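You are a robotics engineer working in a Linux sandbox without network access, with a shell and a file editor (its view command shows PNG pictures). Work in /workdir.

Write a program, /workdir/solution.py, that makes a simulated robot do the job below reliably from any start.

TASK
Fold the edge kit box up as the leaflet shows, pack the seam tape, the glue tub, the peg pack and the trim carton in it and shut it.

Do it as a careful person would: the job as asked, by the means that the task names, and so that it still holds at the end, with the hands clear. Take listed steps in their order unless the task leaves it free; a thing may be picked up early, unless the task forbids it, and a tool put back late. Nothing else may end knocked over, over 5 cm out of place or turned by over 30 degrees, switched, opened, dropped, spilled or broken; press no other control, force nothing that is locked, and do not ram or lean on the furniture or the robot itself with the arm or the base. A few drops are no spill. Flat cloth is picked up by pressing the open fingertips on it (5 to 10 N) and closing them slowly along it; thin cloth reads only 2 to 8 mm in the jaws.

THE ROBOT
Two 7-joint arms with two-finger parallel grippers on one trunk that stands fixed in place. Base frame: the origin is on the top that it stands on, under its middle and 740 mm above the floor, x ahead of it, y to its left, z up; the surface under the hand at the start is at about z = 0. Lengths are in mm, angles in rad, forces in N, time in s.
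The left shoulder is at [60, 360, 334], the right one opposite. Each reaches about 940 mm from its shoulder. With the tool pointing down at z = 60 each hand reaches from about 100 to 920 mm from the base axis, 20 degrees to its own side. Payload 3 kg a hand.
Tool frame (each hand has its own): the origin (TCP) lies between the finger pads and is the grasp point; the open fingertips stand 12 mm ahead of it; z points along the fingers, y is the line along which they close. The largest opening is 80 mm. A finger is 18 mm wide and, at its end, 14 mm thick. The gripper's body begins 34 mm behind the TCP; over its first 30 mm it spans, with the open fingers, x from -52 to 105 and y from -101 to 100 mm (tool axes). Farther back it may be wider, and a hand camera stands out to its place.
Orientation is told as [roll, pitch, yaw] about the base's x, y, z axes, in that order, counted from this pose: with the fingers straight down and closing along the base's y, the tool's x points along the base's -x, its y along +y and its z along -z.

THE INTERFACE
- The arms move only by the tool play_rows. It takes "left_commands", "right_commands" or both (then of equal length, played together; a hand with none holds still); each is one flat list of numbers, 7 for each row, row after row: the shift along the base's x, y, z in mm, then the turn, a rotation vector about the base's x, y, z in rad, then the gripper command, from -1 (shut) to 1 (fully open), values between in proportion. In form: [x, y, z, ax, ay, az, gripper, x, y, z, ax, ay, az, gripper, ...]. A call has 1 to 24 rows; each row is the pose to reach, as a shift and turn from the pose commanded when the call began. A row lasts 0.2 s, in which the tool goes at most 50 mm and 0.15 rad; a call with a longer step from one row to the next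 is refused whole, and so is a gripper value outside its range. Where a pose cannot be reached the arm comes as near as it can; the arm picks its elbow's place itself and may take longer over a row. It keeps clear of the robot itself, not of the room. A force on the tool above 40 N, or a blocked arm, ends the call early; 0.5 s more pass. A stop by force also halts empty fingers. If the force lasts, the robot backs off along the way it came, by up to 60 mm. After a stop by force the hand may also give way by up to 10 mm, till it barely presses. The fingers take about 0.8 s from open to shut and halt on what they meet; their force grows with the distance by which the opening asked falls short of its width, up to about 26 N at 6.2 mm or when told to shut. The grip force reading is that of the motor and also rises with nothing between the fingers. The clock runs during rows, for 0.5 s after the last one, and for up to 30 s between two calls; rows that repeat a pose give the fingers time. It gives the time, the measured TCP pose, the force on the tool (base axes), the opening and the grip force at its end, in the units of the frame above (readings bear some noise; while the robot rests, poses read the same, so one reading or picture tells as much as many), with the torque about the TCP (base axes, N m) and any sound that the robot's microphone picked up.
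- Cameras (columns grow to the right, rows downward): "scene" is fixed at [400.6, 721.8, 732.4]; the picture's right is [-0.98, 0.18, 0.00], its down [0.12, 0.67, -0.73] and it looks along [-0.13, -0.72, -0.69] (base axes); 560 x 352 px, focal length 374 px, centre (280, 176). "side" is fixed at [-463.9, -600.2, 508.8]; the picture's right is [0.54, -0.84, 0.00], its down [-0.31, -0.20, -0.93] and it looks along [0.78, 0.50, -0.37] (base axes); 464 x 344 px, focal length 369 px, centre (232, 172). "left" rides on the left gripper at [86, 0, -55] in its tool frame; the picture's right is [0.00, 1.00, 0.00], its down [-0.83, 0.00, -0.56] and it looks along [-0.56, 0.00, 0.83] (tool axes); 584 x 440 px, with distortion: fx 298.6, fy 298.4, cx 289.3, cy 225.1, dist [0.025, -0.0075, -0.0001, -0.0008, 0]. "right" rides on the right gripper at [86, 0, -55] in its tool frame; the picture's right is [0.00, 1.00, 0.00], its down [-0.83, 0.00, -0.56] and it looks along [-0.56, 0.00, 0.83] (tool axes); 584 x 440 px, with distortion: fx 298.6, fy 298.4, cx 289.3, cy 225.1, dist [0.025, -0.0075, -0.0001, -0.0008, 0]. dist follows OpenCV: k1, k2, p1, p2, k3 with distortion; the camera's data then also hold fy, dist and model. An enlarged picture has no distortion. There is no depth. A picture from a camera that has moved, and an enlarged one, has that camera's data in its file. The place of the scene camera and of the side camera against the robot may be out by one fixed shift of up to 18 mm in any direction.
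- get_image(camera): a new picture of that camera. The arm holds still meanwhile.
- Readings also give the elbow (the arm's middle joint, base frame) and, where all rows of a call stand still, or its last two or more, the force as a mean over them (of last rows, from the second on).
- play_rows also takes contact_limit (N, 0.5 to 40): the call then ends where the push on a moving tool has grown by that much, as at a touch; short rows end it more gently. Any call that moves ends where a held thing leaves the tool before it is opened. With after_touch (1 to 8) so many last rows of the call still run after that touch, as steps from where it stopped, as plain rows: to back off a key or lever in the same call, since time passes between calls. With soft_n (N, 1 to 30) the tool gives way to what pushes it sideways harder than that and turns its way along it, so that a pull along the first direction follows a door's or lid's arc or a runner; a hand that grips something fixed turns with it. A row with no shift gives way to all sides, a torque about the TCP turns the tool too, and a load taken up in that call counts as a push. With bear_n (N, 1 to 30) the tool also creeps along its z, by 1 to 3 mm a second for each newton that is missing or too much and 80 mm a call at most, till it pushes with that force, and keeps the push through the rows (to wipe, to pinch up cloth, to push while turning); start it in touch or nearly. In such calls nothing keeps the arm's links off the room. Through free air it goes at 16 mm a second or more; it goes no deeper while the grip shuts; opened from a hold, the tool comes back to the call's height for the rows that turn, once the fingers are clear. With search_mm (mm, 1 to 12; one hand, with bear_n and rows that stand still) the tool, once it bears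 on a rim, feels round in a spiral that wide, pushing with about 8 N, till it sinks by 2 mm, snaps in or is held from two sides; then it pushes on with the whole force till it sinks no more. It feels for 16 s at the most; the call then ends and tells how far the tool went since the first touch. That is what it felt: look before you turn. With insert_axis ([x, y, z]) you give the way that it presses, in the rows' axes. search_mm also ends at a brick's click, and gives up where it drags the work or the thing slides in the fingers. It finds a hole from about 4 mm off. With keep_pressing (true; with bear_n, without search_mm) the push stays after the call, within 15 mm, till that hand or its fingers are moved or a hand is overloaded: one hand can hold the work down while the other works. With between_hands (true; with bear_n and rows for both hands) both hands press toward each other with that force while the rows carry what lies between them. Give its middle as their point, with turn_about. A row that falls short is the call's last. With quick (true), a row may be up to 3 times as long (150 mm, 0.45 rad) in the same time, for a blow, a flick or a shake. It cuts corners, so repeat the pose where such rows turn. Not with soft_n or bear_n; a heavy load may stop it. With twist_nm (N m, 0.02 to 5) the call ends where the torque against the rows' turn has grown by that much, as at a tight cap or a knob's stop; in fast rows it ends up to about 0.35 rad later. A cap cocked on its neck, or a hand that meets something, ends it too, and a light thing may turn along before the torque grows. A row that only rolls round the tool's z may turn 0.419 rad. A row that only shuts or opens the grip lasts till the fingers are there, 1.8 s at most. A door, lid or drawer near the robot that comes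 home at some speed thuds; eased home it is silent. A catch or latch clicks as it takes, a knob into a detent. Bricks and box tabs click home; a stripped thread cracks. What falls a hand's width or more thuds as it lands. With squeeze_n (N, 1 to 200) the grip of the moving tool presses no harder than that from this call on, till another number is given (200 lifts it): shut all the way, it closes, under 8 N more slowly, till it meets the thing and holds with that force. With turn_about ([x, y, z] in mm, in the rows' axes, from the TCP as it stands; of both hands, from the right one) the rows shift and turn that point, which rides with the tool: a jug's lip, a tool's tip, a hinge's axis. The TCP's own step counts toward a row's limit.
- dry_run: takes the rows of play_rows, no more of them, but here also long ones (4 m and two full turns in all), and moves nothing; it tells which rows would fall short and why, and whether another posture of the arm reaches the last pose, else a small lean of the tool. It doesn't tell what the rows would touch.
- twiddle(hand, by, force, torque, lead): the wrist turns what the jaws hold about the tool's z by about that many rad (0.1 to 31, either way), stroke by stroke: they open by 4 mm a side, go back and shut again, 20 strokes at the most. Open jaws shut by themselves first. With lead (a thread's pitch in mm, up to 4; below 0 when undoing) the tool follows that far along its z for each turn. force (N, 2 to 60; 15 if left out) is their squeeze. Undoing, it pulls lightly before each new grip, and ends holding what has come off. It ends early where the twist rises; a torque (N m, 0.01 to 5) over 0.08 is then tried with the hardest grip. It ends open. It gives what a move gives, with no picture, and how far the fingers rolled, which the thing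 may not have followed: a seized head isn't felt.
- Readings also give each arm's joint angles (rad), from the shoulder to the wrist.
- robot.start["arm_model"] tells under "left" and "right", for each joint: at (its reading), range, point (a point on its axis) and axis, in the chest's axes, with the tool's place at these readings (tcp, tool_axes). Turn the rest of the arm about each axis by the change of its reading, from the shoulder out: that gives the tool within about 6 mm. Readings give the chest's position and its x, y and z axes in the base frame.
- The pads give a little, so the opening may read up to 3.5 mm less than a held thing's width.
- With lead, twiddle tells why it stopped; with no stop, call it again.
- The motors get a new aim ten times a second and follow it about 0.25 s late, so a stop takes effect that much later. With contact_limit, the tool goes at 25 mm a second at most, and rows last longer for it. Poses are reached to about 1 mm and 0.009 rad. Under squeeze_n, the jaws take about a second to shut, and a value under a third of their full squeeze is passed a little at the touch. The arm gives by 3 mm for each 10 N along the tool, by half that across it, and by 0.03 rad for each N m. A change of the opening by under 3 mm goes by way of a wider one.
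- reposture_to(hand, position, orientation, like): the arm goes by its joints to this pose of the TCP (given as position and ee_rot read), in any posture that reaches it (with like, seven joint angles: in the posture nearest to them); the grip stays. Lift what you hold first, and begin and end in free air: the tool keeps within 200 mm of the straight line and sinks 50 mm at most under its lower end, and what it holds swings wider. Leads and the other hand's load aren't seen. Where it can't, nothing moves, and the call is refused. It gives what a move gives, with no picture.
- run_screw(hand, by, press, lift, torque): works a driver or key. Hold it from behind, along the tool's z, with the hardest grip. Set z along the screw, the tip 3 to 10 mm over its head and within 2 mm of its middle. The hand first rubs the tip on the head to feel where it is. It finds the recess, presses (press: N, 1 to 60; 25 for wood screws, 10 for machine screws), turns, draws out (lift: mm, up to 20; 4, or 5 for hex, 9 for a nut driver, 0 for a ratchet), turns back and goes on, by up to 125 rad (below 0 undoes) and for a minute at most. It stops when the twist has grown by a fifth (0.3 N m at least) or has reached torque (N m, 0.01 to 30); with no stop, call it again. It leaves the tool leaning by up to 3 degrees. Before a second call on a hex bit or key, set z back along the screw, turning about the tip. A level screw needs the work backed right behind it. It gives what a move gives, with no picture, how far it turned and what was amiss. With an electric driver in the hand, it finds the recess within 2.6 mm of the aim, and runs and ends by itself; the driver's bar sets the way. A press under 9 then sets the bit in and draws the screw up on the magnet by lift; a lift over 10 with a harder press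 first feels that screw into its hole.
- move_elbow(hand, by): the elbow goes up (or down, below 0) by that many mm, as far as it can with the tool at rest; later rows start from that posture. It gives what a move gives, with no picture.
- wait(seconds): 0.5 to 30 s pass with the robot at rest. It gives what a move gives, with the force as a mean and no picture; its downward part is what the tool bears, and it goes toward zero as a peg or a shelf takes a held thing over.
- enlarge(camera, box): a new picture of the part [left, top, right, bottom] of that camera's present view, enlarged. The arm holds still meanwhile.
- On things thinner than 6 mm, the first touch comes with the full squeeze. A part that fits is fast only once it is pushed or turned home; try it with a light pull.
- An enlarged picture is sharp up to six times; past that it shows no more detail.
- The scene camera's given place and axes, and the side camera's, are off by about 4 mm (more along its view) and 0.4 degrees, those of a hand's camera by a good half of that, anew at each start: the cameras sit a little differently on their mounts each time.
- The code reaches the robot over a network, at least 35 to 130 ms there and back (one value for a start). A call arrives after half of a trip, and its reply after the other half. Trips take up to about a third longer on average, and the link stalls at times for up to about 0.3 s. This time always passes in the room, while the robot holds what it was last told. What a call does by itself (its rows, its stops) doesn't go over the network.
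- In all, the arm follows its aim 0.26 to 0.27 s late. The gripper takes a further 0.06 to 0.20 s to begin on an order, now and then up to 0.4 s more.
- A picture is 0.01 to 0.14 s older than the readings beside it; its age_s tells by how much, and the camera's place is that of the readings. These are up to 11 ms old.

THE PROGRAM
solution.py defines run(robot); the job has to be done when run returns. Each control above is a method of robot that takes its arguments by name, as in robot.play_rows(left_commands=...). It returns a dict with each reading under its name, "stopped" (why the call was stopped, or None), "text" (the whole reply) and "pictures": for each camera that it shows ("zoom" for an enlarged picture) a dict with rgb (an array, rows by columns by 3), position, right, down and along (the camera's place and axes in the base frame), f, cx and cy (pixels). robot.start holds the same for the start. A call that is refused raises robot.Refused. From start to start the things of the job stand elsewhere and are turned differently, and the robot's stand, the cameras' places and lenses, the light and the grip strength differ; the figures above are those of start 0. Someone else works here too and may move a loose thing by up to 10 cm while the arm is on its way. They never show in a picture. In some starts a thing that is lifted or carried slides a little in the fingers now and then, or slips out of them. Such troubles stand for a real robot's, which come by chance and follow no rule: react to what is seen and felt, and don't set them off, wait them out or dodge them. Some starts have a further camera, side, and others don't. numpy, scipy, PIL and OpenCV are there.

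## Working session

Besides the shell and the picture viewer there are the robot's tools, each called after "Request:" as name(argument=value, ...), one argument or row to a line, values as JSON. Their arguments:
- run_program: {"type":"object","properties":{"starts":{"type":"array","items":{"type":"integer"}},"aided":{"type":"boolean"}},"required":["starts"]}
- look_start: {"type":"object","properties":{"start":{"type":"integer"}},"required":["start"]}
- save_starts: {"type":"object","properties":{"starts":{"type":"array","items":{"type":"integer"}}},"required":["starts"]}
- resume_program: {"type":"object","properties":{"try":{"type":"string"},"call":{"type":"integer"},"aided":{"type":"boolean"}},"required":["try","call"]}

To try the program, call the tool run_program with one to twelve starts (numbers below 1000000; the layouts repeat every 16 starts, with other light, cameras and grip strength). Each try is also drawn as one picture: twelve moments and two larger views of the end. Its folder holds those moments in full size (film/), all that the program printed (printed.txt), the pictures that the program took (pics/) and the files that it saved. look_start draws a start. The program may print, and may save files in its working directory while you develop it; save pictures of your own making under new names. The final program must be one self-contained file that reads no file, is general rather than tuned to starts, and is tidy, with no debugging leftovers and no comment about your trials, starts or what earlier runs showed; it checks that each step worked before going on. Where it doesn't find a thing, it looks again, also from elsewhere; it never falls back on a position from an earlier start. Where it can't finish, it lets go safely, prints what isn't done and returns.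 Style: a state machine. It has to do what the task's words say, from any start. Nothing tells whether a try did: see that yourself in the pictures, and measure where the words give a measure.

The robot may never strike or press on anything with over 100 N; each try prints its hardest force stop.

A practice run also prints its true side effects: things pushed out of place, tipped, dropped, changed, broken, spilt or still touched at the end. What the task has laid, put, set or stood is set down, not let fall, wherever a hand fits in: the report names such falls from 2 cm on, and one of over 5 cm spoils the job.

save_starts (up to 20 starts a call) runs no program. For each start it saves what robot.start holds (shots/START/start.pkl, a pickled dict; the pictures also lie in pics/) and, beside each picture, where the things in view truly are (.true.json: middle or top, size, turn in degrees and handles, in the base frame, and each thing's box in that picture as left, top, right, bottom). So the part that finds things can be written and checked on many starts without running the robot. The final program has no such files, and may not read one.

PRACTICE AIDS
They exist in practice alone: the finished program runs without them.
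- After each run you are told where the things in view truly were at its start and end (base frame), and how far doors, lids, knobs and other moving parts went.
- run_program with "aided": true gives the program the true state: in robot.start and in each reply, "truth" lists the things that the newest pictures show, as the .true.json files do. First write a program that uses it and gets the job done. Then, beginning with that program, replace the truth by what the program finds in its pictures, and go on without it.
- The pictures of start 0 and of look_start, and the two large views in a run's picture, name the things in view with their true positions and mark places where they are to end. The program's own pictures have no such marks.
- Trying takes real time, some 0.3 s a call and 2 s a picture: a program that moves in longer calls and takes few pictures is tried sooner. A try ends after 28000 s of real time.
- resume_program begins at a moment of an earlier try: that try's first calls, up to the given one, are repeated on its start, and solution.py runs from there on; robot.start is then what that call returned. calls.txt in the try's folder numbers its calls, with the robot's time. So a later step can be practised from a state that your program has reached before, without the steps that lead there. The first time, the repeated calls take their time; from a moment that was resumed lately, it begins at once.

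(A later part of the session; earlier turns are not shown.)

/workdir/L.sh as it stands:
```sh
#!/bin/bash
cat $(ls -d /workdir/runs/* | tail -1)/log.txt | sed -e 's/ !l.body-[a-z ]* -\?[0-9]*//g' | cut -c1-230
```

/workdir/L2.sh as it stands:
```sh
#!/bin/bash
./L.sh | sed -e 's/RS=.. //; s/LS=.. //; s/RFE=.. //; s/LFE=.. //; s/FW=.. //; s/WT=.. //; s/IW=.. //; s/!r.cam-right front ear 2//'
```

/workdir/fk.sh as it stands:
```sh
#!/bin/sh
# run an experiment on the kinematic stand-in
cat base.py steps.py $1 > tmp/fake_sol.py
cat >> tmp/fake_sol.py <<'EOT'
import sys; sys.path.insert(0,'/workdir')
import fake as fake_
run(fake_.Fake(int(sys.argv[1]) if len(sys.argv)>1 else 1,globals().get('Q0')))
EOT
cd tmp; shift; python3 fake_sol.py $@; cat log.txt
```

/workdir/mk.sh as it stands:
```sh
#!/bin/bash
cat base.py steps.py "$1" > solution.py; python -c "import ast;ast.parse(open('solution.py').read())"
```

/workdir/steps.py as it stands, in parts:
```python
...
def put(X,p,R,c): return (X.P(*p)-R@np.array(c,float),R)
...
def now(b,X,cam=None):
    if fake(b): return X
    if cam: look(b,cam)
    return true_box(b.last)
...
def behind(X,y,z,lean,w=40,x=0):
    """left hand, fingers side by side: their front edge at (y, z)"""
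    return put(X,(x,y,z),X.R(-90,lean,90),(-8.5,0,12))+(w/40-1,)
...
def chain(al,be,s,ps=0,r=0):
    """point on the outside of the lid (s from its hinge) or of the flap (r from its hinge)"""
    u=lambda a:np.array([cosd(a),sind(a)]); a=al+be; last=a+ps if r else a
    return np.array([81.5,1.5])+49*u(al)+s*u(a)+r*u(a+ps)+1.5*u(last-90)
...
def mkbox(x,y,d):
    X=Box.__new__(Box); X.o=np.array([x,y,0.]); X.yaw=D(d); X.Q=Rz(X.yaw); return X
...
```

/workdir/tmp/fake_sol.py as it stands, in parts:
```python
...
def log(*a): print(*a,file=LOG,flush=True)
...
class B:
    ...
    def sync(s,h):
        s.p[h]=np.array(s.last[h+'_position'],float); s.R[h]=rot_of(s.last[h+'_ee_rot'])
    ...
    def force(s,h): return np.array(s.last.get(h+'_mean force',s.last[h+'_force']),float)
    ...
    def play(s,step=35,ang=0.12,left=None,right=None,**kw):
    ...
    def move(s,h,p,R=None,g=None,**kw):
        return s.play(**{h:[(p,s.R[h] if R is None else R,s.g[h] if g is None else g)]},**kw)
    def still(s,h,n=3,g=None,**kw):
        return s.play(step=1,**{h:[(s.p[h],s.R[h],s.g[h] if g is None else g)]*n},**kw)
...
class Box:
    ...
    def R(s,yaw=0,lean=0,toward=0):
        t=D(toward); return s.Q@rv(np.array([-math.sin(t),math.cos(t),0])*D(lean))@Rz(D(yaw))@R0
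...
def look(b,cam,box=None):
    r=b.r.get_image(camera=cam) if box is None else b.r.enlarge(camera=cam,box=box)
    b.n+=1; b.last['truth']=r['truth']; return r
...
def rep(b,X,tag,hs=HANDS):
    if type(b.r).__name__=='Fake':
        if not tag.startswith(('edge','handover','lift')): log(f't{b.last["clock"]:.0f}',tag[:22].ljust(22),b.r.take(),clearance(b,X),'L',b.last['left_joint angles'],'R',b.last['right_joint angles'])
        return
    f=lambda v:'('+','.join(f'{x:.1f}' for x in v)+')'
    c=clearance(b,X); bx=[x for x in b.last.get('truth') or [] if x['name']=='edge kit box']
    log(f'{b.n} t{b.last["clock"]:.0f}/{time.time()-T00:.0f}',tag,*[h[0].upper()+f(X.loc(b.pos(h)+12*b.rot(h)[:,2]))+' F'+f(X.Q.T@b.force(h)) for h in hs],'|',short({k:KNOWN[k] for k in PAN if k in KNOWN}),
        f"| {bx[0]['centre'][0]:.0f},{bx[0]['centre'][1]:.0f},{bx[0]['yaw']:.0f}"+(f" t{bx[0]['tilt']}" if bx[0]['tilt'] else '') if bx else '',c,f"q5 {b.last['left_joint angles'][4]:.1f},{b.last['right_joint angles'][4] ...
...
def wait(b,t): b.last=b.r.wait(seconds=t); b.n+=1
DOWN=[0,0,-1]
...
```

```bash
cd /workdir && ./L2.sh
```

```text
5 t351/470 hold R(2.6,164.7,4.8) F(-2.8,-4.1,19.9) | RBE=92 LBE=91 | 285,-196,-6  q5 -0.0,0.2 el 515
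11 t360/480 edge [40.8 52.3  0.9] L(-0.4,335.0,1.4) F(-0.1,6.0,1.1) | RBE=92 LBE=91 | 285,-196,-6  q5 -0.3,0.2 el 449
13 t363/486 handover [ 41.  -52.    0.5] L(0.0,334.3,2.5) F(-1.2,9.1,1.4) | RBE=92 LBE=91 LF=4 | 285,-196,-6  q5 -0.3,0.2 el 465
14 t365/488 lift 14 [ 39.8 -52.5   5.1] L(0.4,332.7,7.2) F(1.6,13.2,-1.1) | RBE=92 LBE=91 LF=11 | 285,-196,-6  q5 -0.3,0.2 el 469
15 t367/490 lift 35 [ 33.9 -52.5  20.1] L(0.5,327.2,22.0) F(0.6,10.4,2.6) | RBE=92 LBE=91 LF=34 | 285,-196,-6  q5 -0.3,0.2 el 480
17 t376/500 over L(0.1,261.8,10.9) F(-0.8,4.4,4.0) R(2.8,164.3,4.8) F(-3.3,-4.8,24.9) | RBE=92 LBE=91 LF=161 | 285,-196,-6  q5 -0.3,0.2 el 515
   resync left [ 0.2 -2.9 -1. ]
18 t379/502 let go L(0.4,300.9,28.1) F(-0.6,0.1,-1.0) | RBE=92 LBE=91 LF=94 | 285,-196,-6  q5 -0.2,0.2 el 480
   resync right [  0.4  -0.7 -10. ]
   posture left [0.634, -0.661, 0.017, 2.883, 0.014, 0.922, 0.536] 2.0 [ 0.3 -0.1 -0.2]
   posture right [0.667, -0.665, -0.021, 2.885, -0.01, 0.918, -2.033] 1.0 [ 0.1  0.2 -0.1]
22 t388/509 home L(-11.9,366.1,248.1) F(0.4,-0.5,-0.2) R(22.2,28.2,247.9) F(-0.3,0.8,-0.1) | RBE=92 LBE=91 LF=94 | 285,-196,-6  q5 0.0,-0.0 el 876
27 t397/516 hold R(44.5,163.4,3.8) F(-2.5,-5.4,20.7) | RBE=92 LBE=91 LF=94 | 285,-196,-6  q5 -0.1,-0.7 el 505
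33 t406/527 edge [ 40.6 -35.1   0.4] L(-133.0,221.5,0.6) F(-6.0,0.3,1.2) | RBE=92 LBE=91 LF=94 | 284,-196,-6  q5 -0.5,-0.7 el 414
35 t409/532 handover [40.  33.1  0.4] L(-132.3,220.5,2.2) F(-8.3,1.2,0.4) | RBE=92 LBE=91 LLW=4 LF=94 | 284,-195,-7  q5 -0.4,-0.7 el 419
36 t411/534 lift 14 [38.2 32.3  3.9] L(-130.4,221.3,5.9) F(-11.2,0.9,-1.7) | RBE=92 LBE=91 LLW=9 LF=94 | 285,-194,-7  q5 -0.4,-0.7 el 419
37 t413/538 lift 35 [33.  32.4 18.3] L(-125.1,221.3,20.2) F(-11.5,2.5,1.3) | RBE=92 LBE=91 LLW=31 LF=94 | 285,-194,-7  q5 -0.4,-0.7 el 437
39 t422/552 over L(-59.8,218.2,14.8) F(-0.9,-0.4,3.4) R(47.0,164.8,3.9) F(3.7,-3.4,23.7) | RBE=92 LBE=91 LLW=154 LF=94 | 285,-194,-7  q5 -0.9,-0.7 el 393
   resync left [ 4.1 -2.4  1. ]
40 t425/556 let go L(-100.4,218.1,29.3) F(-0.3,-0.0,0.0) | RBE=92 LBE=91 LLW=90 LF=94 | 285,-194,-7  q5 -0.4,-0.7 el 443
   resync right [-2.5 -1.  -9.7]
   posture left [0.653, -0.663, -0.003, 2.885, -0.002, 0.92, -1.019] 1.4 [-0.3  0.  -0.2]
   posture right [0.646, -0.667, 0.005, 2.887, 0.0, 0.92, -0.82] 1.2 [ 0.1 -0.5  0.3]
44 t434/567 home L(-13.1,366.7,247.9) F(-0.4,-0.0,0.1) R(22.6,28.1,248.3) F(0.6,-0.3,0.1) | RBE=92 LBE=91 LLW=90 LF=94 | 283,-195,-7  q5 -0.0,0.0 el 877
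47 t441/575 pinch 2.8 L(-16.0,365.5,247.9) F(-0.1,0.1,-0.1) R(86.7,-45.1,23.5) F(-0.1,-0.1,0.1) | RBE=92 LBE=91 LLW=90 LF=94 | 283,-195,-7  q5 -0.0,1.7 el 753
48 t445/586 carried L(130.0,237.5,247.9) F(-0.2,0.1,1.2) R(86.8,-44.2,23.5) F(-1.5,-0.8,1.9) | RBE=92 LBE=91 LLW=90 LF=94 | 330,-98,33  q5 -0.0,1.0 el 702
   posture left [0.665, -0.663, -0.017, 2.883, -0.01, 0.922, -1.906] 1.1 [ 0.2 -0.3  0.5]
   posture right [0.646, -0.665, 0.005, 2.885, 0.002, 0.92, -0.71] 1.2 [-0.1  0.   0.2]
53 t455/595 home L(130.3,236.9,248.5) F(-0.5,1.1,-0.4) R(-55.0,-47.8,248.2) F(0.5,-0.5,-0.5) | RBE=92 LBE=91 LLW=90 LF=94 | 330,-98,33  q5 -0.0,0.0 el 882
58 t464/604 hold R(-45.5,164.2,4.1) F(-4.6,-2.0,21.1) | RBE=92 LBE=91 LLW=90 LF=94 | 329,-98,33  q5 -0.0,0.3 el 495
64 t472/618 edge [40.6 34.8  0.3] L(133.1,221.2,0.8) F(6.7,0.3,-0.3) | RBE=92 LBE=91 LLW=90 LF=94 | 330,-97,33  q5 -0.0,0.3 el 438
66 t476/623 handover [ 40.5 -33.6   0.6] L(133.0,219.9,2.8) F(9.5,0.1,-0.9) | RBE=92 LBE=91 RLW=6 LLW=90 LF=94 | 330,-96,33  q5 -0.1,0.3 el 437
67 t478/626 lift 14 [ 39.2 -33.3   5.2] L(131.5,220.2,7.5) F(12.1,1.4,-2.0) | RBE=92 LBE=91 RLW=12 LLW=90 LF=94 | 330,-96,33  q5 -0.1,0.3 el 443
68 t480/629 lift 35 [ 33.8 -33.5  19.7] L(126.2,220.0,21.9) F(11.6,3.5,2.2) | RBE=92 LBE=91 RLW=34 LLW=90 LF=94 | 330,-96,33  q5 -0.1,0.3 el 445
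70 t489/638 over L(61.7,219.3,13.3) F(3.0,-1.6,2.1) R(-45.7,164.6,4.1) F(-6.4,-1.1,25.5) | RBE=92 LBE=91 RLW=155 LLW=90 LF=94 | 330,-96,33  q5 0.3,0.3 el 513
   resync left [-2.5 -1.7  0.5]
71 t492/641 let go L(102.1,219.9,28.7) F(1.3,0.1,-0.1) | RBE=92 LBE=91 RLW=91 LLW=90 LF=94 | 330,-96,33  q5 0.0,0.3 el 459
   resync right [ 0.2 -1.6 -8.1]
   posture left [0.641, -0.663, 0.01, 2.885, 0.007, 0.92, -0.356] 1.8 [-0.1 -0.2 -0.4]
   posture right [0.661, -0.658, -0.014, 2.88, -0.005, 0.925, -1.491] 1.0 [0.2 0.3 0.1]
75 t501/651 home L(128.5,235.9,247.8) F(0.0,0.0,-0.8) R(-55.3,-49.7,248.1) F(-0.1,-0.4,-0.4) | RBE=92 LBE=91 RLW=91 LLW=90 LF=94 | 330,-96,33  q5 0.0,-0.0 el 881
79 t508/658 pinch 2.6 L(129.6,233.4,247.8) F(0.2,-0.2,-0.1) R(-87.8,-45.7,23.3) F(-0.0,-0.0,0.2) | RBE=92 LBE=91 RLW=91 LLW=90 LF=94 | 330,-97,33  q5 0.0,1.4 el 741
81 t515/670 wing pinch 2.7 L(81.1,253.0,22.6) F(0.1,-0.1,0.1) R(-87.8,-45.7,23.2) F(0.1,-0.0,0.1) | RBE=92 LBE=91 RLW=90 LLW=90 LF=94 | 329,-97,33  q5 -0.3,1.4 el 547
82 t518/678 lifted L(82.2,216.4,95.9) F(1.6,4.4,-0.5) R(-88.4,-46.7,23.0) F(-2.1,-5.1,-1.2) | RBE=92 LBE=91 LID=14 RLW=89 LLW=90 LF=94 | 330,-99,33 t1  q5 -0.1,1.4 el 572
83 t522/687 lifted L(82.7,120.2,157.2) F(1.5,3.3,4.4) R(-88.0,-46.2,22.9) F(-2.1,-2.9,0.2) | RBE=92 LBE=91 LID=10 RLW=89 LLW=90 LF=94 | 330,-99,33  q5 -0.1,1.4 el 535
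85 t530/702 eased L(81.7,214.5,101.2) F(-1.5,-2.0,0.7) R(-86.8,-44.7,23.1) F(2.0,2.3,0.3) | RBE=92 LBE=91 LID=5 RLW=90 LLW=90 LF=94 | 329,-96,33  q5 -0.0,1.4 el 590
87 t534/708 free L(82.2,181.7,151.8) F(0.4,-0.4,-0.1) R(-87.3,-45.6,22.7) F(0.4,-0.3,0.7) | RBE=92 LBE=91 RLW=90 LLW=90 LF=94 | 329,-97,33  q5 -0.0,1.4 el 606
   posture left [0.656, -0.663, -0.005, 2.883, -0.007, 0.925, -1.122] 1.0 [-0.1  0.2  0.3]
   posture right [0.646, -0.667, 0.005, 2.887, 0.0, 0.918, -0.709] 1.9 [ 0.3 -0.6  0. ]
93 t550/723 home L(-59.0,228.9,248.4) F(0.0,0.0,0.1) R(12.3,-104.3,248.0) F(-1.1,0.1,-0.4) | RBE=92 LBE=91 RLW=90 LLW=90 LF=94 | 320,-66,-12  q5 -0.0,0.0 el 878
94 t550/724 carried L(-58.1,235.1,248.4) F(0.0,0.0,0.1) R(12.3,-98.3,248.0) F(-1.1,0.1,-0.4) | RBE=92 LBE=91 RLW=90 LLW=90 LF=94 | 320,-66,-12  q5 -0.0,0.0 el 878
96 t557/731 pinch 2.7 L(-58.2,235.1,248.3) F(-0.2,-0.1,-0.2) R(86.6,-44.5,23.8) F(0.2,0.2,-0.0) | RBE=92 LBE=91 BW=23 RLW=90 LLW=90 LF=94 | 319,-69,-11  q5 -0.0,1.9 el 657
   NOTE ['stopped in row 14 (left hand): the force on the tool passed its limit at 40 N (the readings are from after the stop); the commanded pose is now the measured one']
   NOTE ['stopped in row 5 (left hand): the force on the tool passed its limit at 40 N (the readings are from after the stop); the commanded pose is now the measured one']
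98 t562/738 raise 66 L(-7.3,307.1,2.5) F(-1.7,-1.0,13.6) R(86.6,-44.8,23.9) F(0.4,0.7,0.9) | RBE=92 LBE=91 BW=23 RLW=90 LLW=90 LF=94 | 319,-69,-11  q5 1.5,1.9 el 434
   NOTE ['stopped in row 16 (left hand): the force on the tool passed its limit at 40 N (the readings are from after the stop); the commanded pose is now the measured one']
99 t566/745 raise 115 L(-7.6,196.4,119.5) F(-1.1,3.6,3.9) R(87.0,-45.5,23.9) F(0.4,-2.1,0.5) | RBE=92 LBE=91 BW=23 LID=11 RLW=90 LLW=90 LF=94 | 319,-70,-11  q5 0.9,1.9 el 526
100 t571/753 swing 38 L(-9.8,32.1,119.8) F(0.0,0.4,0.1) R(86.9,-45.2,23.9) F(0.1,-1.6,0.1) | RBE=92 LBE=91 BW=88 LID=43 RLW=90 LLW=90 LF=95 | 319,-70,-11  q5 1.3,1.9 el 444
102 t575/759 holder off L(-9.7,32.3,120.0) F(0.8,-0.2,1.0) R(0.6,-72.5,65.1) F(-0.7,0.6,0.2) | RBE=92 LBE=91 BW=88 LID=43 RLW=89 LLW=90 LF=95 | 318,-70,-11  q5 1.3,2.2 el 551
104 t579/763 standing L(-9.8,32.4,120.2) F(-0.3,0.3,0.5) R(0.8,-72.7,57.7) F(1.5,0.2,10.4) | RBE=92 LBE=91 BW=88 LID=42 RLW=89 LLW=90 LF=95 | 318,-71,-11  q5 1.3,2.2 el 534
105 t580/765 swing 50 L(-9.6,18.2,106.8) F(0.8,-0.1,0.5) R(0.9,-73.0,57.7) F(1.4,-0.9,10.6) | RBE=92 LBE=91 BW=90 LID=50 RLW=89 LLW=90 LF=95 | 318,-71,-11  q5 1.4,2.2 el 518
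106 t582/768 swing 60 L(-9.7,8.5,94.6) F(0.7,1.3,0.3) R(0.8,-73.2,58.1) F(1.4,-0.7,11.4) | RBE=92 LBE=91 BW=91 LID=60 RLW=89 LLW=90 LF=95 | 318,-71,-11 t1  q5 1.4,2.2 el 507
107 t584/770 swing 68 L(-9.8,4.4,85.7) F(-2.7,8.5,9.2) R(0.8,-73.0,58.0) F(1.4,-0.4,10.6) | RBE=92 LBE=91 BW=91 LID=67 RLW=89 LLW=90 LF=94 | 318,-71,-11  q5 1.5,2.2 el 492
108 t584/772 swing 72 L(-9.7,4.0,85.3) F(-7.1,13.9,27.2) R(0.8,-73.1,57.9) F(1.3,-1.6,12.4) | RBE=92 LBE=91 BW=91 LID=66 RLW=89 LLW=90 LF=94 | 318,-71,-11  q5 1.5,2.2 el 493
   NOTE ['stopped in row 2 (left hand): the force on the tool passed its limit at 46 N (the readings are from after the stop); the commanded pose is now the measured one']
109 t586/773 swing 76 L(-9.4,4.1,86.2) F(-1.0,0.5,5.1) R(0.9,-73.4,58.3) F(0.5,0.3,1.2) | RBE=92 LBE=91 BW=91 LID=66 RLW=89 LLW=90 LF=94 | 318,-72,-12  q5 1.4,2.2 el 504
   NOTE ['stopped in row 5 (left hand): the force on the tool passed its limit at 50 N (the readings are from after the stop); the commanded pose is now the measured one']
110 t587/776 swing 80 L(-9.2,3.7,86.2) F(-0.6,1.7,4.9) R(1.2,-74.1,58.1) F(0.8,-0.9,1.0) | RBE=92 LBE=91 BW=91 LID=66 RLW=89 LLW=90 LF=93 | 318,-73,-11  q5 1.4,2.2 el 505
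   NOTE ['stopped in row 5 (left hand): the force on the tool passed its limit at 48 N (the readings are from after the stop); the commanded pose is now the measured one']
111 t588/778 swing 83 L(-9.3,3.0,86.6) F(-1.3,2.1,6.2) R(1.2,-74.7,58.0) F(-1.4,-3.6,4.2) | RBE=92 LBE=91 BW=90 LID=66 RLW=89 LLW=90 LF=91 | 319,-74,-11  q5 1.4,2.2 el 505
113 t591/783 right off L(-9.0,3.0,85.3) F(0.2,0.6,0.8) R(-0.2,-118.9,94.6) F(0.2,0.4,-0.1) | RBE=92 LBE=91 BW=90 LID=67 RLW=89 LLW=90 LF=73 | 319,-74,-12  q5 1.4,1.9 el 611
114 t596/788 down L(-9.2,-3.4,57.1) F(-3.1,5.6,27.0) R(-0.2,-118.7,94.6) F(0.2,0.4,-0.5) | RBE=92 LBE=92 BW=91 LID=88 RLW=89 LLW=90 | 319,-75,-11  q5 1.6,1.9 el 593
115 t598/792 pressed L(-9.2,-3.5,57.5) F(0.5,3.1,11.7) R(-0.2,-118.7,94.6) F(-0.2,0.1,0.1) | RBE=92 LBE=92 BW=91 LID=88 RLW=89 LLW=90 LF=2 | 319,-75,-11  q5 1.6,1.9 el 593
118 t606/800 easing L(-9.6,-4.2,58.4) F(0.6,1.2,3.6) | RBE=92 LBE=92 BW=91 LID=88 RLW=89 LLW=90 LF=11 | 318,-76,-11  q5 1.6,1.9 el 593
   resync left [-0.9 -0.7 -3. ]
120 t609/804 easing L(-10.0,-4.5,60.6) F(-0.5,-0.1,0.8) | RBE=92 LBE=91 BW=90 LID=86 RLW=89 LLW=90 LF=27 | 317,-76,-11  q5 1.6,1.9 el 593
122 t611/807 easing L(-10.8,-4.9,64.5) F(0.0,-0.1,0.8) | RBE=92 LBE=91 BW=90 LID=84 RLW=89 LLW=90 LF=27 | 317,-77,-11  q5 1.5,1.9 el 594
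124 t614/810 easing L(-10.4,-4.6,74.8) F(0.2,0.0,0.8) | RBE=92 LBE=91 BW=87 LID=78 RLW=89 LLW=90 LF=27 | 317,-80,-12  q5 1.5,1.9 el 604
126 t617/816 off L(-10.6,35.2,203.4) F(0.8,-0.3,-0.1) R(-0.2,-118.8,94.5) F(-1.2,0.6,0.2) | RBE=92 LBE=91 BW=87 LID=55 RLW=89 LLW=90 LF=28 | 315,-89,-12  q5 0.9,1.9 el 724
127 t638/833 later L(-10.6,35.0,203.4) F(0.1,0.0,0.1) R(-0.2,-118.8,94.5) F(0.0,-0.0,-0.0) | RBE=92 LBE=91 BW=87 LID=55 RLW=89 LLW=90 LF=28 | 315,-89,-12  q5 0.9,1.9 el 724
128 t659/849 later L(-10.6,35.0,203.4) F(0.1,0.0,0.1) R(-0.2,-118.8,94.5) F(0.0,0.0,0.0) | RBE=92 LBE=91 BW=87 LID=54 RLW=89 LLW=90 LF=28 | 315,-89,-12  q5 0.9,1.9 el 724
```

View /workdir/runs/056_start1/film.png

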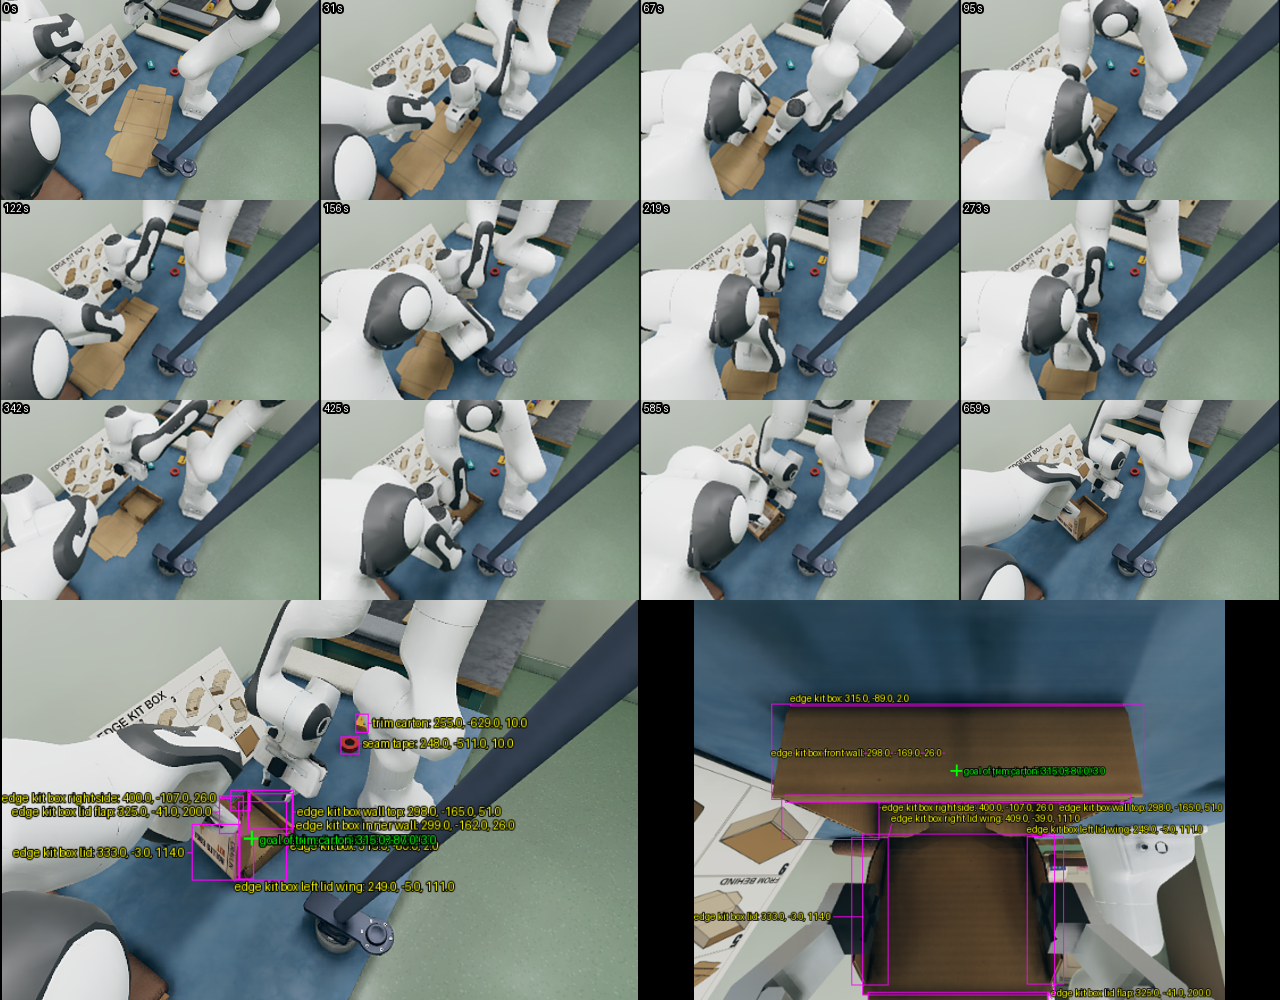

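```bash
cd /workdir && ls runs/056_start1 runs/056_start1/pics | head -60; tail -45 runs/056_start1/calls.txt | cut -c1-150
```

```text
runs/056_start1:
calls.txt
film
film.png
log.txt
pics
printed.txt
solution.py

runs/056_start1/pics:
192_left.json
192_left.png
216_left.json
216_left.png
240_right.json
240_right.png
250_left.json
250_left.png
274_right.json
274_right.png
275_left.json
275_left.png
293_left.json
293_left.png
314_right.json
314_right.png
328_left.json
328_left.png
238 526.0 s wait
239 529.8 s play_rows
240 532.3 s play_rows
241 534.3 s play_rows
242 539.8 s play_rows
243 541.4 s play_rows
244 543.6 s play_rows
245 547.6 s play_rows
246 548.6 s reposture_to
247 550.5 s reposture_to
248 550.7 s get_image
249 554.8 s play_rows
250 557.4 s play_rows
251 560.7 s play_rows
252 562.2 s play_rows
253 565.9 s play_rows
254 571.0 s play_rows
255 572.4 s play_rows
256 575.4 s play_rows
257 577.3 s play_rows
258 578.7 s play_rows
259 580.4 s play_rows
260 582.0 s play_rows
261 583.5 s play_rows
262 584.5 s play_rows
263 585.5 s play_rows
264 587.1 s play_rows
265 588.5 s play_rows
266 591.4 s play_rows
267 591.5 s get_image
268 596.2 s play_rows
269 598.4 s play_rows
270 603.0 s wait
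271 604.1 s play_rows
272 605.7 s wait
273 606.8 s play_rows
274 608.6 s wait
275 609.6 s play_rows
276 611.3 s wait
277 612.9 s play_rows
278 614.5 s wait
279 617.2 s play_rows
280 617.3 s get_image
281 637.9 s wait
282 658.6 s wait
```

```bash
cd /workdir && cp e.py e2.py && grep -n "" runs/056_start1/calls.txt | sed -n 258,263p && cat > e.py <<'EOF'
Q0={'left':[1.25, 0.23, -0.19, 2.48, 1.45, 0.36, -2.09],'right':[1.34, 0.09, -0.7, 2.89, 2.21, 0.64, -2.87]}
@safe
def run(b):
    X=now(b,mkbox(318,-71,-11),'right'); log(X.o,math.degrees(X.yaw)); s=94; xl=-10
    cn=lambda al,be,s,l:behind(X,*chain(al,be,s),l,w=60,x=xl)
    Rp=lambda y,z,l=16:put(X,(106,y,z),X.R(90,l,-90),(-8.5,0,12))+(1,)
    b.sync('right'); b.play(right=[(b.p['right']+X.Q@[0,-8,15],b.R['right']),Rp(-90,70,41),Rp(-82,70),Rp(-71,62)],step=15); rep(b,X,'over')
    b.move('right',*Rp(-71,46),contact_limit=3,step=2); b.still('right',4,bear_n=12,keep_pressing=True,insert_axis=DOWN); rep(b,X,'standing')
    for t in(64,68,72,76,80,83):
        b.play(left=[cn(90,t,s,28)],step=2); rep(b,X,f'swing {t}')
        if np.linalg.norm(b.force('left'))>12: look(b,'right'); look(b,'left'); return
    b.sync('right'); b.play(right=[(b.p['right']+X.Q@[0,-4,12],b.R['right']),Rp(-125,90)],step=6); look(b,'right'); rep(b,X,'right off')
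    b.play(left=[cn(90,87,s,28),cn(90,89.5,s,28)],step=2); rep(b,X,'down')
    b.still('left',8,bear_n=10,insert_axis=DOWN); rep(b,X,'pressed'); wait(b,4)
    b.sync('left')
    for dz in(3,3,4,10): b.play(left=[(b.p['left']+[0,0,dz],b.R['left'])],step=2); wait(b,1); rep(b,X,'easing',['left'])
    b.play(left=[(b.p['left']+X.Q@[0,60,130],b.R['left'])],step=25); look(b,'left'); rep(b,X,'off')
    for k in range(2): wait(b,20); rep(b,X,'later')
EOF
./fk.sh e.py | cut -c1-220; ./mk.sh e.py
```

```text
258:258 578.7 s play_rows
259:259 580.4 s play_rows
260:260 582.0 s play_rows
261:261 583.5 s play_rows
262:262 584.5 s play_rows
263:263 585.5 s play_rows
[318. -71.   0.] -11.0
t4 over                   gap 22 bulge/bulge  L [1.25, 0.23, -0.19, 2.48, 1.45, 0.36, -2.09] R [1.37, 0.27, -0.75, 2.67, 1.42, 0.37, -2.09]
t7 standing               gap 23 bulge/bulge  L [1.25, 0.23, -0.19, 2.48, 1.45, 0.36, -2.09] R [1.36, 0.3, -0.73, 2.65, 1.47, 0.38, -2.13]
t8 swing 64               gap 21 bulge/bulge  L [1.26, 0.26, -0.18, 2.46, 1.49, 0.34, -2.09] R [1.36, 0.3, -0.73, 2.65, 1.47, 0.38, -2.13]
t10 swing 68               gap 20 bulge/bulge  L [1.25, 0.28, -0.17, 2.45, 1.52, 0.34, -2.11] R [1.36, 0.3, -0.73, 2.65, 1.47, 0.38, -2.13]
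t11 swing 72               gap 18 bulge/bulge  L [1.25, 0.3, -0.17, 2.43, 1.55, 0.34, -2.13] R [1.36, 0.3, -0.73, 2.65, 1.47, 0.38, -2.13]
t13 swing 76               gap 17 bulge/bulge  L [1.25, 0.32, -0.17, 2.42, 1.57, 0.34, -2.16] R [1.36, 0.3, -0.73, 2.65, 1.47, 0.38, -2.13]
t14 swing 80               gap 13 bulge/l6  L [1.25, 0.35, -0.16, 2.41, 1.6, 0.34, -2.18] R [1.36, 0.3, -0.73, 2.65, 1.47, 0.38, -2.13]
t15 swing 83               gap 9 bulge/l6  L [1.25, 0.36, -0.16, 2.4, 1.62, 0.34, -2.2] R [1.36, 0.3, -0.73, 2.65, 1.47, 0.38, -2.13]
t18 right off              gap 6 bulge/l6  L [1.25, 0.36, -0.16, 2.4, 1.62, 0.34, -2.2] R [1.37, 0.02, -0.9, 2.82, 1.08, 0.27, -1.95]
t20 down                   gap 32 bulge/l6  L [1.25, 0.39, -0.15, 2.38, 1.66, 0.35, -2.24] R [1.37, 0.02, -0.9, 2.82, 1.08, 0.27, -1.95]
t22 pressed                gap 32 bulge/l6  L [1.25, 0.39, -0.15, 2.38, 1.66, 0.35, -2.24] R [1.37, 0.02, -0.9, 2.82, 1.08, 0.27, -1.95]
t28 easing                 gap 32 bulge/l6  L [1.25, 0.38, -0.16, 2.38, 1.65, 0.35, -2.23] R [1.37, 0.02, -0.9, 2.82, 1.08, 0.27, -1.95]
t30 easing                 gap 33 bulge/l6  L [1.25, 0.38, -0.16, 2.39, 1.64, 0.35, -2.22] R [1.37, 0.02, -0.9, 2.82, 1.08, 0.27, -1.95]
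t32 easing                 gap 34 bulge/l6  L [1.25, 0.36, -0.16, 2.39, 1.62, 0.34, -2.2] R [1.37, 0.02, -0.9, 2.82, 1.08, 0.27, -1.95]
t35 easing                 gap 35 bulge/l6  L [1.25, 0.33, -0.16, 2.41, 1.58, 0.34, -2.16] R [1.37, 0.02, -0.9, 2.82, 1.08, 0.27, -1.95]
t37 off                    gap 52 bulge/bulge  L [1.2, -0.16, -0.26, 2.68, 0.87, 0.41, -1.6] R [1.37, 0.02, -0.9, 2.82, 1.08, 0.27, -1.95]
t57 later                  gap 999   L [1.2, -0.16, -0.26, 2.68, 0.87, 0.41, -1.6] R [1.37, 0.02, -0.9, 2.82, 1.08, 0.27, -1.95]
t77 later                  gap 999   L [1.2, -0.16, -0.26, 2.68, 0.87, 0.41, -1.6] R [1.37, 0.02, -0.9, 2.82, 1.08, 0.27, -1.95]
```

Request:
resume_program(
  try="runs/056_start1",
  call=260,
  aided=true,
)

```text
start 1: the program ran to its end; ended at 664 s after 27 calls; force stops 3, the hardest at 40 N; side effects: none; picture: runs/057_start1/film.png
truly, at the start (base frame, mm): edge kit box middle [246.0, -175.0, 2.0], turned 19.0 degrees; seam tape middle [248.0, -511.0, 10.0], turned 173.0 degrees; edge kit box inside top [245.0, -173.0, 3.0], turned 19.0 degrees; glue tub middle [141.0, -576.0, 12.0], turned -8.0 degrees; peg pack middle [412.0, -487.0, 11.0], turned 135.0 degrees; trim carton middle [255.0, -629.0, 10.0], turned 100.0 degrees; box leaflet middle [570.0, -217.0, 133.0], turned -91.0 degrees; edge kit box right back ear middle [316.0, -39.0, 2.0], turned to 0.0 degrees (shut 90.0, open 0.0); edge kit box inner wall middle [299.0, -328.0, 2.0], turned to 0.0 degrees (shut 90.0, open 0.0); edge kit box right side middle [351.0, -138.0, 2.0], turned to 0.0 degrees (shut 90.0, open 0.0); edge kit box wall top middle [290.0, -302.0, 2.0], turned to -0.0 degrees (shut 90.0, open 0.0); edge kit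 box right front ear middle [386.0, -240.0, 2.0], turned to -0.0 degrees (shut 90.0, open 0.0); edge kit box right lid wing middle [272.0, 57.0, 2.0], turned to 0.0 degrees (shut 90.0, open 0.0); edge kit box front wall middle [280.0, -275.0, 2.0], turned to -0.0 degrees (shut 90.0, open 0.0); edge kit box left front ear middle [176.0, -313.0, 2.0], turned to -0.0 degrees (shut 90.0, open 0.0); edge kit box back wall middle [211.0, -75.0, 2.0], turned to -0.0 degrees (shut 90.0, open 0.0)
truly, at the end (base frame, mm): edge kit box middle [316.0, -78.0, 2.0], turned -11.0 degrees; seam tape middle [248.0, -511.0, 10.0], turned 173.0 degrees; edge kit box inside top [316.0, -76.0, 3.0], turned -11.0 degrees; glue tub middle [141.0, -576.0, 12.0], turned -8.0 degrees; peg pack middle [412.0, -487.0, 11.0], turned 135.0 degrees; trim carton middle [255.0, -629.0, 10.0], turned 100.0 degrees; edge kit box lid flap middle [324.0, -39.0, 176.0], turned to 94.3 degrees (shut 90.0, open 0.0); edge kit box lid middle [333.0, 5.0, 113.0], turned to 57.3 degrees (shut 90.0, open 0.0); edge kit box left lid wing middle [249.0, 3.0, 109.0], turned to 90.1 degrees (shut 90.0, open 0.0); edge kit box wall top middle [301.0, -155.0, 51.0], turned to 89.6 degrees (shut 90.0, open 0.0); edge kit box front wall middle [300.0, -158.0, 26.0], turned to 89.4 degrees (shut 90.0, open 0.0); edge kit box right lid wing middle [410.0, -29.0, 109.0], turned to 89.4 degrees (shut 90.0, open 0.0); edge kit box inner wall middle [301.0, -151.0, 26.0], turned to 89.6 degrees (shut 90.0, open 0.0); edge kit box right side middle [401.0, -95.0, 26.0], turned to 89.7 degrees (shut 90.0, open 0.0); box leaflet middle [579.0, -213.0, 133.0], turned -93.0 degrees; edge kit box left back ear middle [274.0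, 11.0, 26.0], turned to 88.8 degrees (shut 90.0, open 0.0)
truly, parts that move: edge kit box right back ear turns from 90 (shut) to 0 (open) degrees: 0 at the start, 0 to 92.5 on the way, 92.2 at the end; edge kit box inner wall turns from 90 (shut) to 0 (open) degrees: 0 at the start, 0 to 89.6 on the way, 89.6 at the end; edge kit box right side turns from 90 (shut) to 0 (open) degrees: 0 at the start, 0 to 89.9 on the way, 89.7 at the end; edge kit box wall top turns from 90 (shut) to 0 (open) degrees: -0 at the start, -0 to 89.8 on the way, 89.6 at the end; edge kit box right front ear turns from 90 (shut) to 0 (open) degrees: -0 at the start, -0 to 89.6 on the way, 89.6 at the end; edge kit box right lid wing turns from 90 (shut) to 0 (open) degrees: 0 at the start, 0 to 154.7 on the way, 89.4 at the end; edge kit box front wall turns from 90 (shut) to 0 (open) degrees: -0 at the start, -0 to 89.4 on the way, 89.4 at the end; edge kit box left front ear turns from 90 (shut) to 0 (open) degrees: -0 at the start, -0 to 89.6 on the way, 89.6 at the end
```

```bash
cd /workdir && ./L2.sh
```

```text
[318.1 -71.1   0. ] -11.285595662697022
   resync right [-0.9  0.4 -3.9]
2 t586/335 over L(-9.7,7.6,94.4) F(-0.7,0.1,1.1) R(105.1,-79.0,55.7) F(-0.1,0.4,0.2) | LBE=91 BW=90 LID=60 RLW=89 LLW=90 LF=95 | 318,-72,-12  q5 1.4,1.5 el 445
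4 t589/340 standing L(-9.6,7.7,94.7) F(-0.2,0.2,0.7) R(105.8,-79.2,52.1) F(-0.5,-0.0,10.2) | LBE=91 BW=90 LID=59 RLW=89 LLW=90 LF=95 | 318,-72,-12  q5 1.4,1.5 el 450
5 t590/341 swing 64 L(-10.0,5.3,89.9) F(0.4,-0.6,1.7) R(105.8,-79.2,52.1) F(-1.3,-0.1,10.5) | LBE=91 BW=90 LID=63 RLW=89 LLW=90 LF=95 | 318,-72,-11  q5 1.5,1.5 el 444
6 t592/343 swing 68 L(-10.5,2.5,84.7) F(-0.2,-0.2,2.0) R(105.8,-79.2,52.1) F(-0.6,-0.1,11.4) | LBE=91 BW=90 LID=67 RLW=89 LLW=90 LF=96 | 318,-73,-11  q5 1.5,1.5 el 439
7 t593/345 swing 72 L(-9.7,-0.1,77.4) F(-1.3,-0.3,2.2) R(105.8,-79.4,52.1) F(-0.3,-1.3,10.8) | LBE=91 BW=90 LID=73 RLW=89 LLW=90 LF=103 | 318,-73,-11  q5 1.5,1.5 el 432
8 t594/347 swing 76 L(-10.6,-1.7,71.0) F(0.5,-0.1,1.1) R(105.8,-80.0,52.0) F(-0.5,-0.2,11.9) | LBE=91 BW=90 LID=79 RLW=89 LLW=90 LF=102 | 317,-73,-11  q5 1.5,1.5 el 424
9 t596/349 swing 80 L(-10.4,-3.2,64.2) F(-0.8,1.1,1.6) R(105.9,-80.5,51.9) F(0.2,-2.4,10.8) | LBE=91 BW=90 LID=84 RLW=89 LLW=90 LF=106 | 317,-73,-11  q5 1.6,1.5 el 416
10 t597/351 swing 83 L(-9.6,-4.0,60.5) F(-0.1,2.5,2.9) R(105.8,-81.1,51.7) F(-0.3,-2.1,10.6) | LBE=91 BW=89 LID=88 RLW=89 LLW=90 LF=106 | 317,-73,-11  q5 1.6,1.5 el 415
   resync right [-1.3  1.8 -3.4]
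12 t600/356 right off L(-10.3,-4.6,59.7) F(-0.6,0.5,1.7) R(104.5,-131.6,84.3) F(-0.5,0.2,-0.1) | LBE=91 BW=90 LID=88 RLW=89 LLW=90 LF=94 | 317,-72,-11  q5 1.6,1.2 el 503
13 t602/359 down L(-10.2,-5.1,52.8) F(-1.3,0.0,12.1) R(104.6,-131.3,84.3) F(0.4,0.1,-0.1) | LBE=91 BW=90 LID=92 RLW=89 LLW=90 LF=95 | 317,-72,-11  q5 1.6,1.2 el 496
14 t604/363 pressed L(-10.2,-5.1,52.9) F(-1.4,0.3,9.9) R(104.6,-131.4,84.3) F(0.1,0.0,0.0) | LBE=91 BW=90 LID=92 RLW=89 LLW=90 LF=95 | 317,-72,-11  q5 1.6,1.2 el 500
17 t612/373 easing L(-10.1,-5.0,53.0) F(-0.5,-0.5,4.4) | LBE=91 BW=90 LID=92 RLW=89 LLW=90 LF=95 | 317,-72,-11  q5 1.6,1.2 el 500
   resync left [-0.7 -0.1 -3.8]
19 t614/377 easing L(-10.8,-5.3,55.0) F(0.5,-0.1,0.8) | LBE=91 BW=90 LID=91 RLW=89 LLW=90 LF=94 | 316,-72,-11  q5 1.6,1.2 el 499
21 t617/380 easing L(-11.1,-5.1,59.3) F(0.4,-0.2,0.7) | LBE=91 BW=90 LID=88 RLW=89 LLW=90 LF=94 | 316,-73,-11  q5 1.6,1.2 el 503
23 t620/385 easing L(-10.6,-4.8,68.8) F(0.3,0.2,0.7) | LBE=91 BW=87 LID=84 RLW=89 LLW=90 LF=94 | 316,-74,-11  q5 1.5,1.2 el 512
25 t623/392 off L(-10.5,53.9,198.4) F(0.7,-0.8,-0.4) R(104.6,-131.4,84.3) F(0.3,-0.5,0.8) | LBE=89 BW=87 LID=57 RLW=89 LLW=90 LF=94 | 316,-78,-11  q5 0.9,1.2 el 644
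26 t644/406 later L(-10.4,53.8,199.3) F(0.1,-0.0,-0.0) R(104.6,-131.4,84.3) F(-0.0,-0.0,-0.0) | LBE=89 BW=87 LID=57 RLW=89 LLW=90 LF=94 | 316,-78,-11  q5 0.9,1.2 el 646
27 t664/417 later L(-10.4,53.8,199.3) F(0.0,0.0,-0.0) R(104.6,-131.3,84.3) F(-0.0,-0.0,-0.0) | LBE=89 BW=87 LID=57 RLW=89 LLW=90 LF=94 | 316,-78,-11  q5 0.9,1.2 el 646
```

```bash
cd /workdir && tail -12 runs/053_start1/log.txt | cut -c1-230; tail -14 runs/053_start1/calls.txt; tail -22 runs/053_start1/solution.py | cut -c1-260
```

```text
14 t606/125 flap 70 105 L(-10.6,92.6,32.5) F(-0.5,2.0,-0.7) R(34.6,-73.5,75.1) F(0.8,-2.2,1.6) | LS=89 RBE=92 LBE=90 LFE=90 FW=89 WT=90 IW=90 BW=89 LID=68 RLW=90 LLW=90 LF=102 | 306,24,-19  q5 1.6,1.9 el 477
15 t607/128 flap 74 104 L(-10.6,92.4,32.5) F(-0.6,2.1,0.3) R(35.0,-75.4,65.0) F(0.4,-2.4,1.2) | LS=89 RBE=92 LBE=90 LFE=90 FW=89 WT=90 IW=90 BW=89 LID=72 RLW=90 LLW=90 LF=101 | 306,24,-19  q5 1.6,1.9 el 469
16 t608/130 flap 77 101 L(-10.6,92.4,32.5) F(-0.1,2.0,0.1) R(34.4,-77.0,57.4) F(-0.1,-0.8,2.9) | LS=89 RBE=92 LBE=90 LFE=90 FW=89 WT=90 IW=90 BW=89 LID=75 RLW=90 LLW=90 LF=100 | 305,24,-19  q5 1.6,2.0 el 466
17 t610/132 flap 80 98 L(-10.4,92.4,32.9) F(-1.0,1.9,0.9) R(34.3,-77.2,55.7) F(-1.8,1.1,18.6) | LS=89 RBE=92 LBE=90 LFE=90 FW=89 WT=90 IW=90 BW=88 LID=76 RLW=90 LLW=90 LF=100 | 305,24,-19  q5 1.6,2.0 el 467
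18 t612/135 above L(-10.5,92.0,32.4) F(-0.9,0.3,0.2) R(33.9,-87.8,96.0) F(0.6,-0.8,1.1) | LS=89 RBE=90 LBE=90 LFE=90 FW=89 WT=90 IW=90 BW=84 LID=67 RLW=90 LLW=90 LF=73 | 304,21,-19  q5 1.6,1.8 el 501
20 t615/140 above L(-10.5,92.0,32.4) F(-0.1,0.2,-0.3) R(34.0,-87.9,95.8) F(-0.2,-0.3,0.4) | LS=89 RBE=90 LBE=90 LFE=90 FW=89 WT=90 IW=90 BW=84 LID=67 RLW=90 LLW=90 LF=73 | 304,21,-19  q5 1.6,1.8 el 499
22 t620/146 pressed L(-10.7,91.8,32.6) F(-0.1,-0.5,-0.2) R(34.9,-56.7,54.7) F(0.6,0.3,-0.5) | RS=89 LS=89 RBE=89 LBE=89 LFE=90 FW=89 WT=90 IW=90 BW=62 LID=46 RLW=90 LLW=89 LF=73 | 297,4,-20  !l.body-lid -3 !l.body-right lid wing -
23 t622/149 pressed L(-10.7,91.9,32.5) F(0.2,0.2,0.4) R(34.6,-56.8,29.7) F(-0.1,0.2,-0.1) | RS=89 LS=89 RBE=89 LBE=89 LFE=90 FW=89 WT=90 IW=90 BW=62 LID=46 RLW=90 LLW=89 LF=73 | 297,4,-20  !l.body-lid -3 !l.body-right lid wing -2 
25 t624/153 off L(-10.0,90.7,112.2) F(0.8,-0.2,-0.2) R(34.2,-56.7,109.5) F(0.5,0.1,-0.8) | RS=89 LS=89 RBE=89 LBE=89 LFE=90 FW=89 WT=90 IW=90 BW=54 LID=44 RLW=90 LLW=89 LF=64 | 296,0,-20  !l.small-lid -7 !l.body-right lid wing -2 
26 t645/174 later L(-9.9,90.8,112.2) F(0.0,0.2,-0.0) R(34.2,-56.8,109.4) F(-0.0,-0.0,0.0) | RS=89 LS=89 RBE=89 LBE=89 LFE=90 FW=89 WT=90 IW=90 BW=54 LID=44 RLW=90 LLW=89 LF=64 | 296,0,-20  !l.small-lid -7 !l.body-right lid wing -2
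27 t665/197 later L(-9.9,90.8,112.2) F(0.0,0.1,0.1) R(34.2,-56.8,109.4) F(0.0,-0.0,0.0) | RS=89 LS=89 RBE=89 LBE=89 LFE=90 FW=89 WT=90 IW=90 BW=54 LID=44 RLW=90 LLW=89 LF=64 | 296,0,-20  !l.small-lid -7 !l.body-right lid wing -2 !
28 t686/220 later L(-9.9,90.8,112.2) F(0.0,0.1,0.1) R(34.3,-56.8,109.4) F(0.0,0.0,0.0) | RS=89 LS=89 RBE=89 LBE=89 LFE=90 FW=89 WT=90 IW=90 BW=54 LID=44 RLW=90 LLW=89 LF=64 | 296,0,-20  !l.small-lid -7 !l.body-right lid wing -2 !l
276 607.2 s play_rows
277 608.5 s play_rows
278 609.7 s play_rows
279 611.8 s play_rows
280 615.4 s wait
281 615.6 s get_image
282 617.2 s play_rows
283 619.5 s play_rows
284 621.7 s play_rows
285 624.0 s play_rows
286 624.1 s get_image
287 644.7 s wait
288 665.4 s wait
289 686.0 s wait
    e=X.loc(b.pos(h)+b.rot(h)@[-8.5,0,12]); log('slot grip',e,b.force(h),b.last['right_grip_width'])
    b.move(h,b.p[h]+[0,0,3],step=2)
    b.move(h,*edge_pose(G,e[0],e[1],e[2]+3,G.R(90,lean,90)),step=10,ang=0.04); rep(b,G,'moved',[h]); log(b.last['right_grip_width'])
    b.move(h,b.p[h]-[0,0,2],step=2); b.still(h,3,g=1); up(b,h,120)
def safe(f):
    def run(robot):
        b=B(robot)
        try: f(b)
        except (Fail,RuntimeError) as e: log('FAILED',e)
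    return run

def carry(b,X,G,yr=90,lean=18,keep=False):
    RH=lambda X:X.R(90,lean,-90)
    pinch_side(b,X,'right',1,-45,RH)
    b.play(right=[G.tip(86.5,-45,24.5,RH(G))],step=12,ang=0.04); rep(b,G,'carried')
    if not keep:
        b.still('right',3,g=-0.2); b.play(right=[(b.p['right']+[0,0,70],b.R['right'])],step=20)
Q0={'left':[1.68,-0.09,-0.88,2.76,0.73,0.37,-1.79],'right':[0.95,0.41,-0.1,2.42,2.19,0.25,-2.52]}
@safe
def run(b):
    X=mkbox(320,30,-20)
    tuck_flap(b,X)
```

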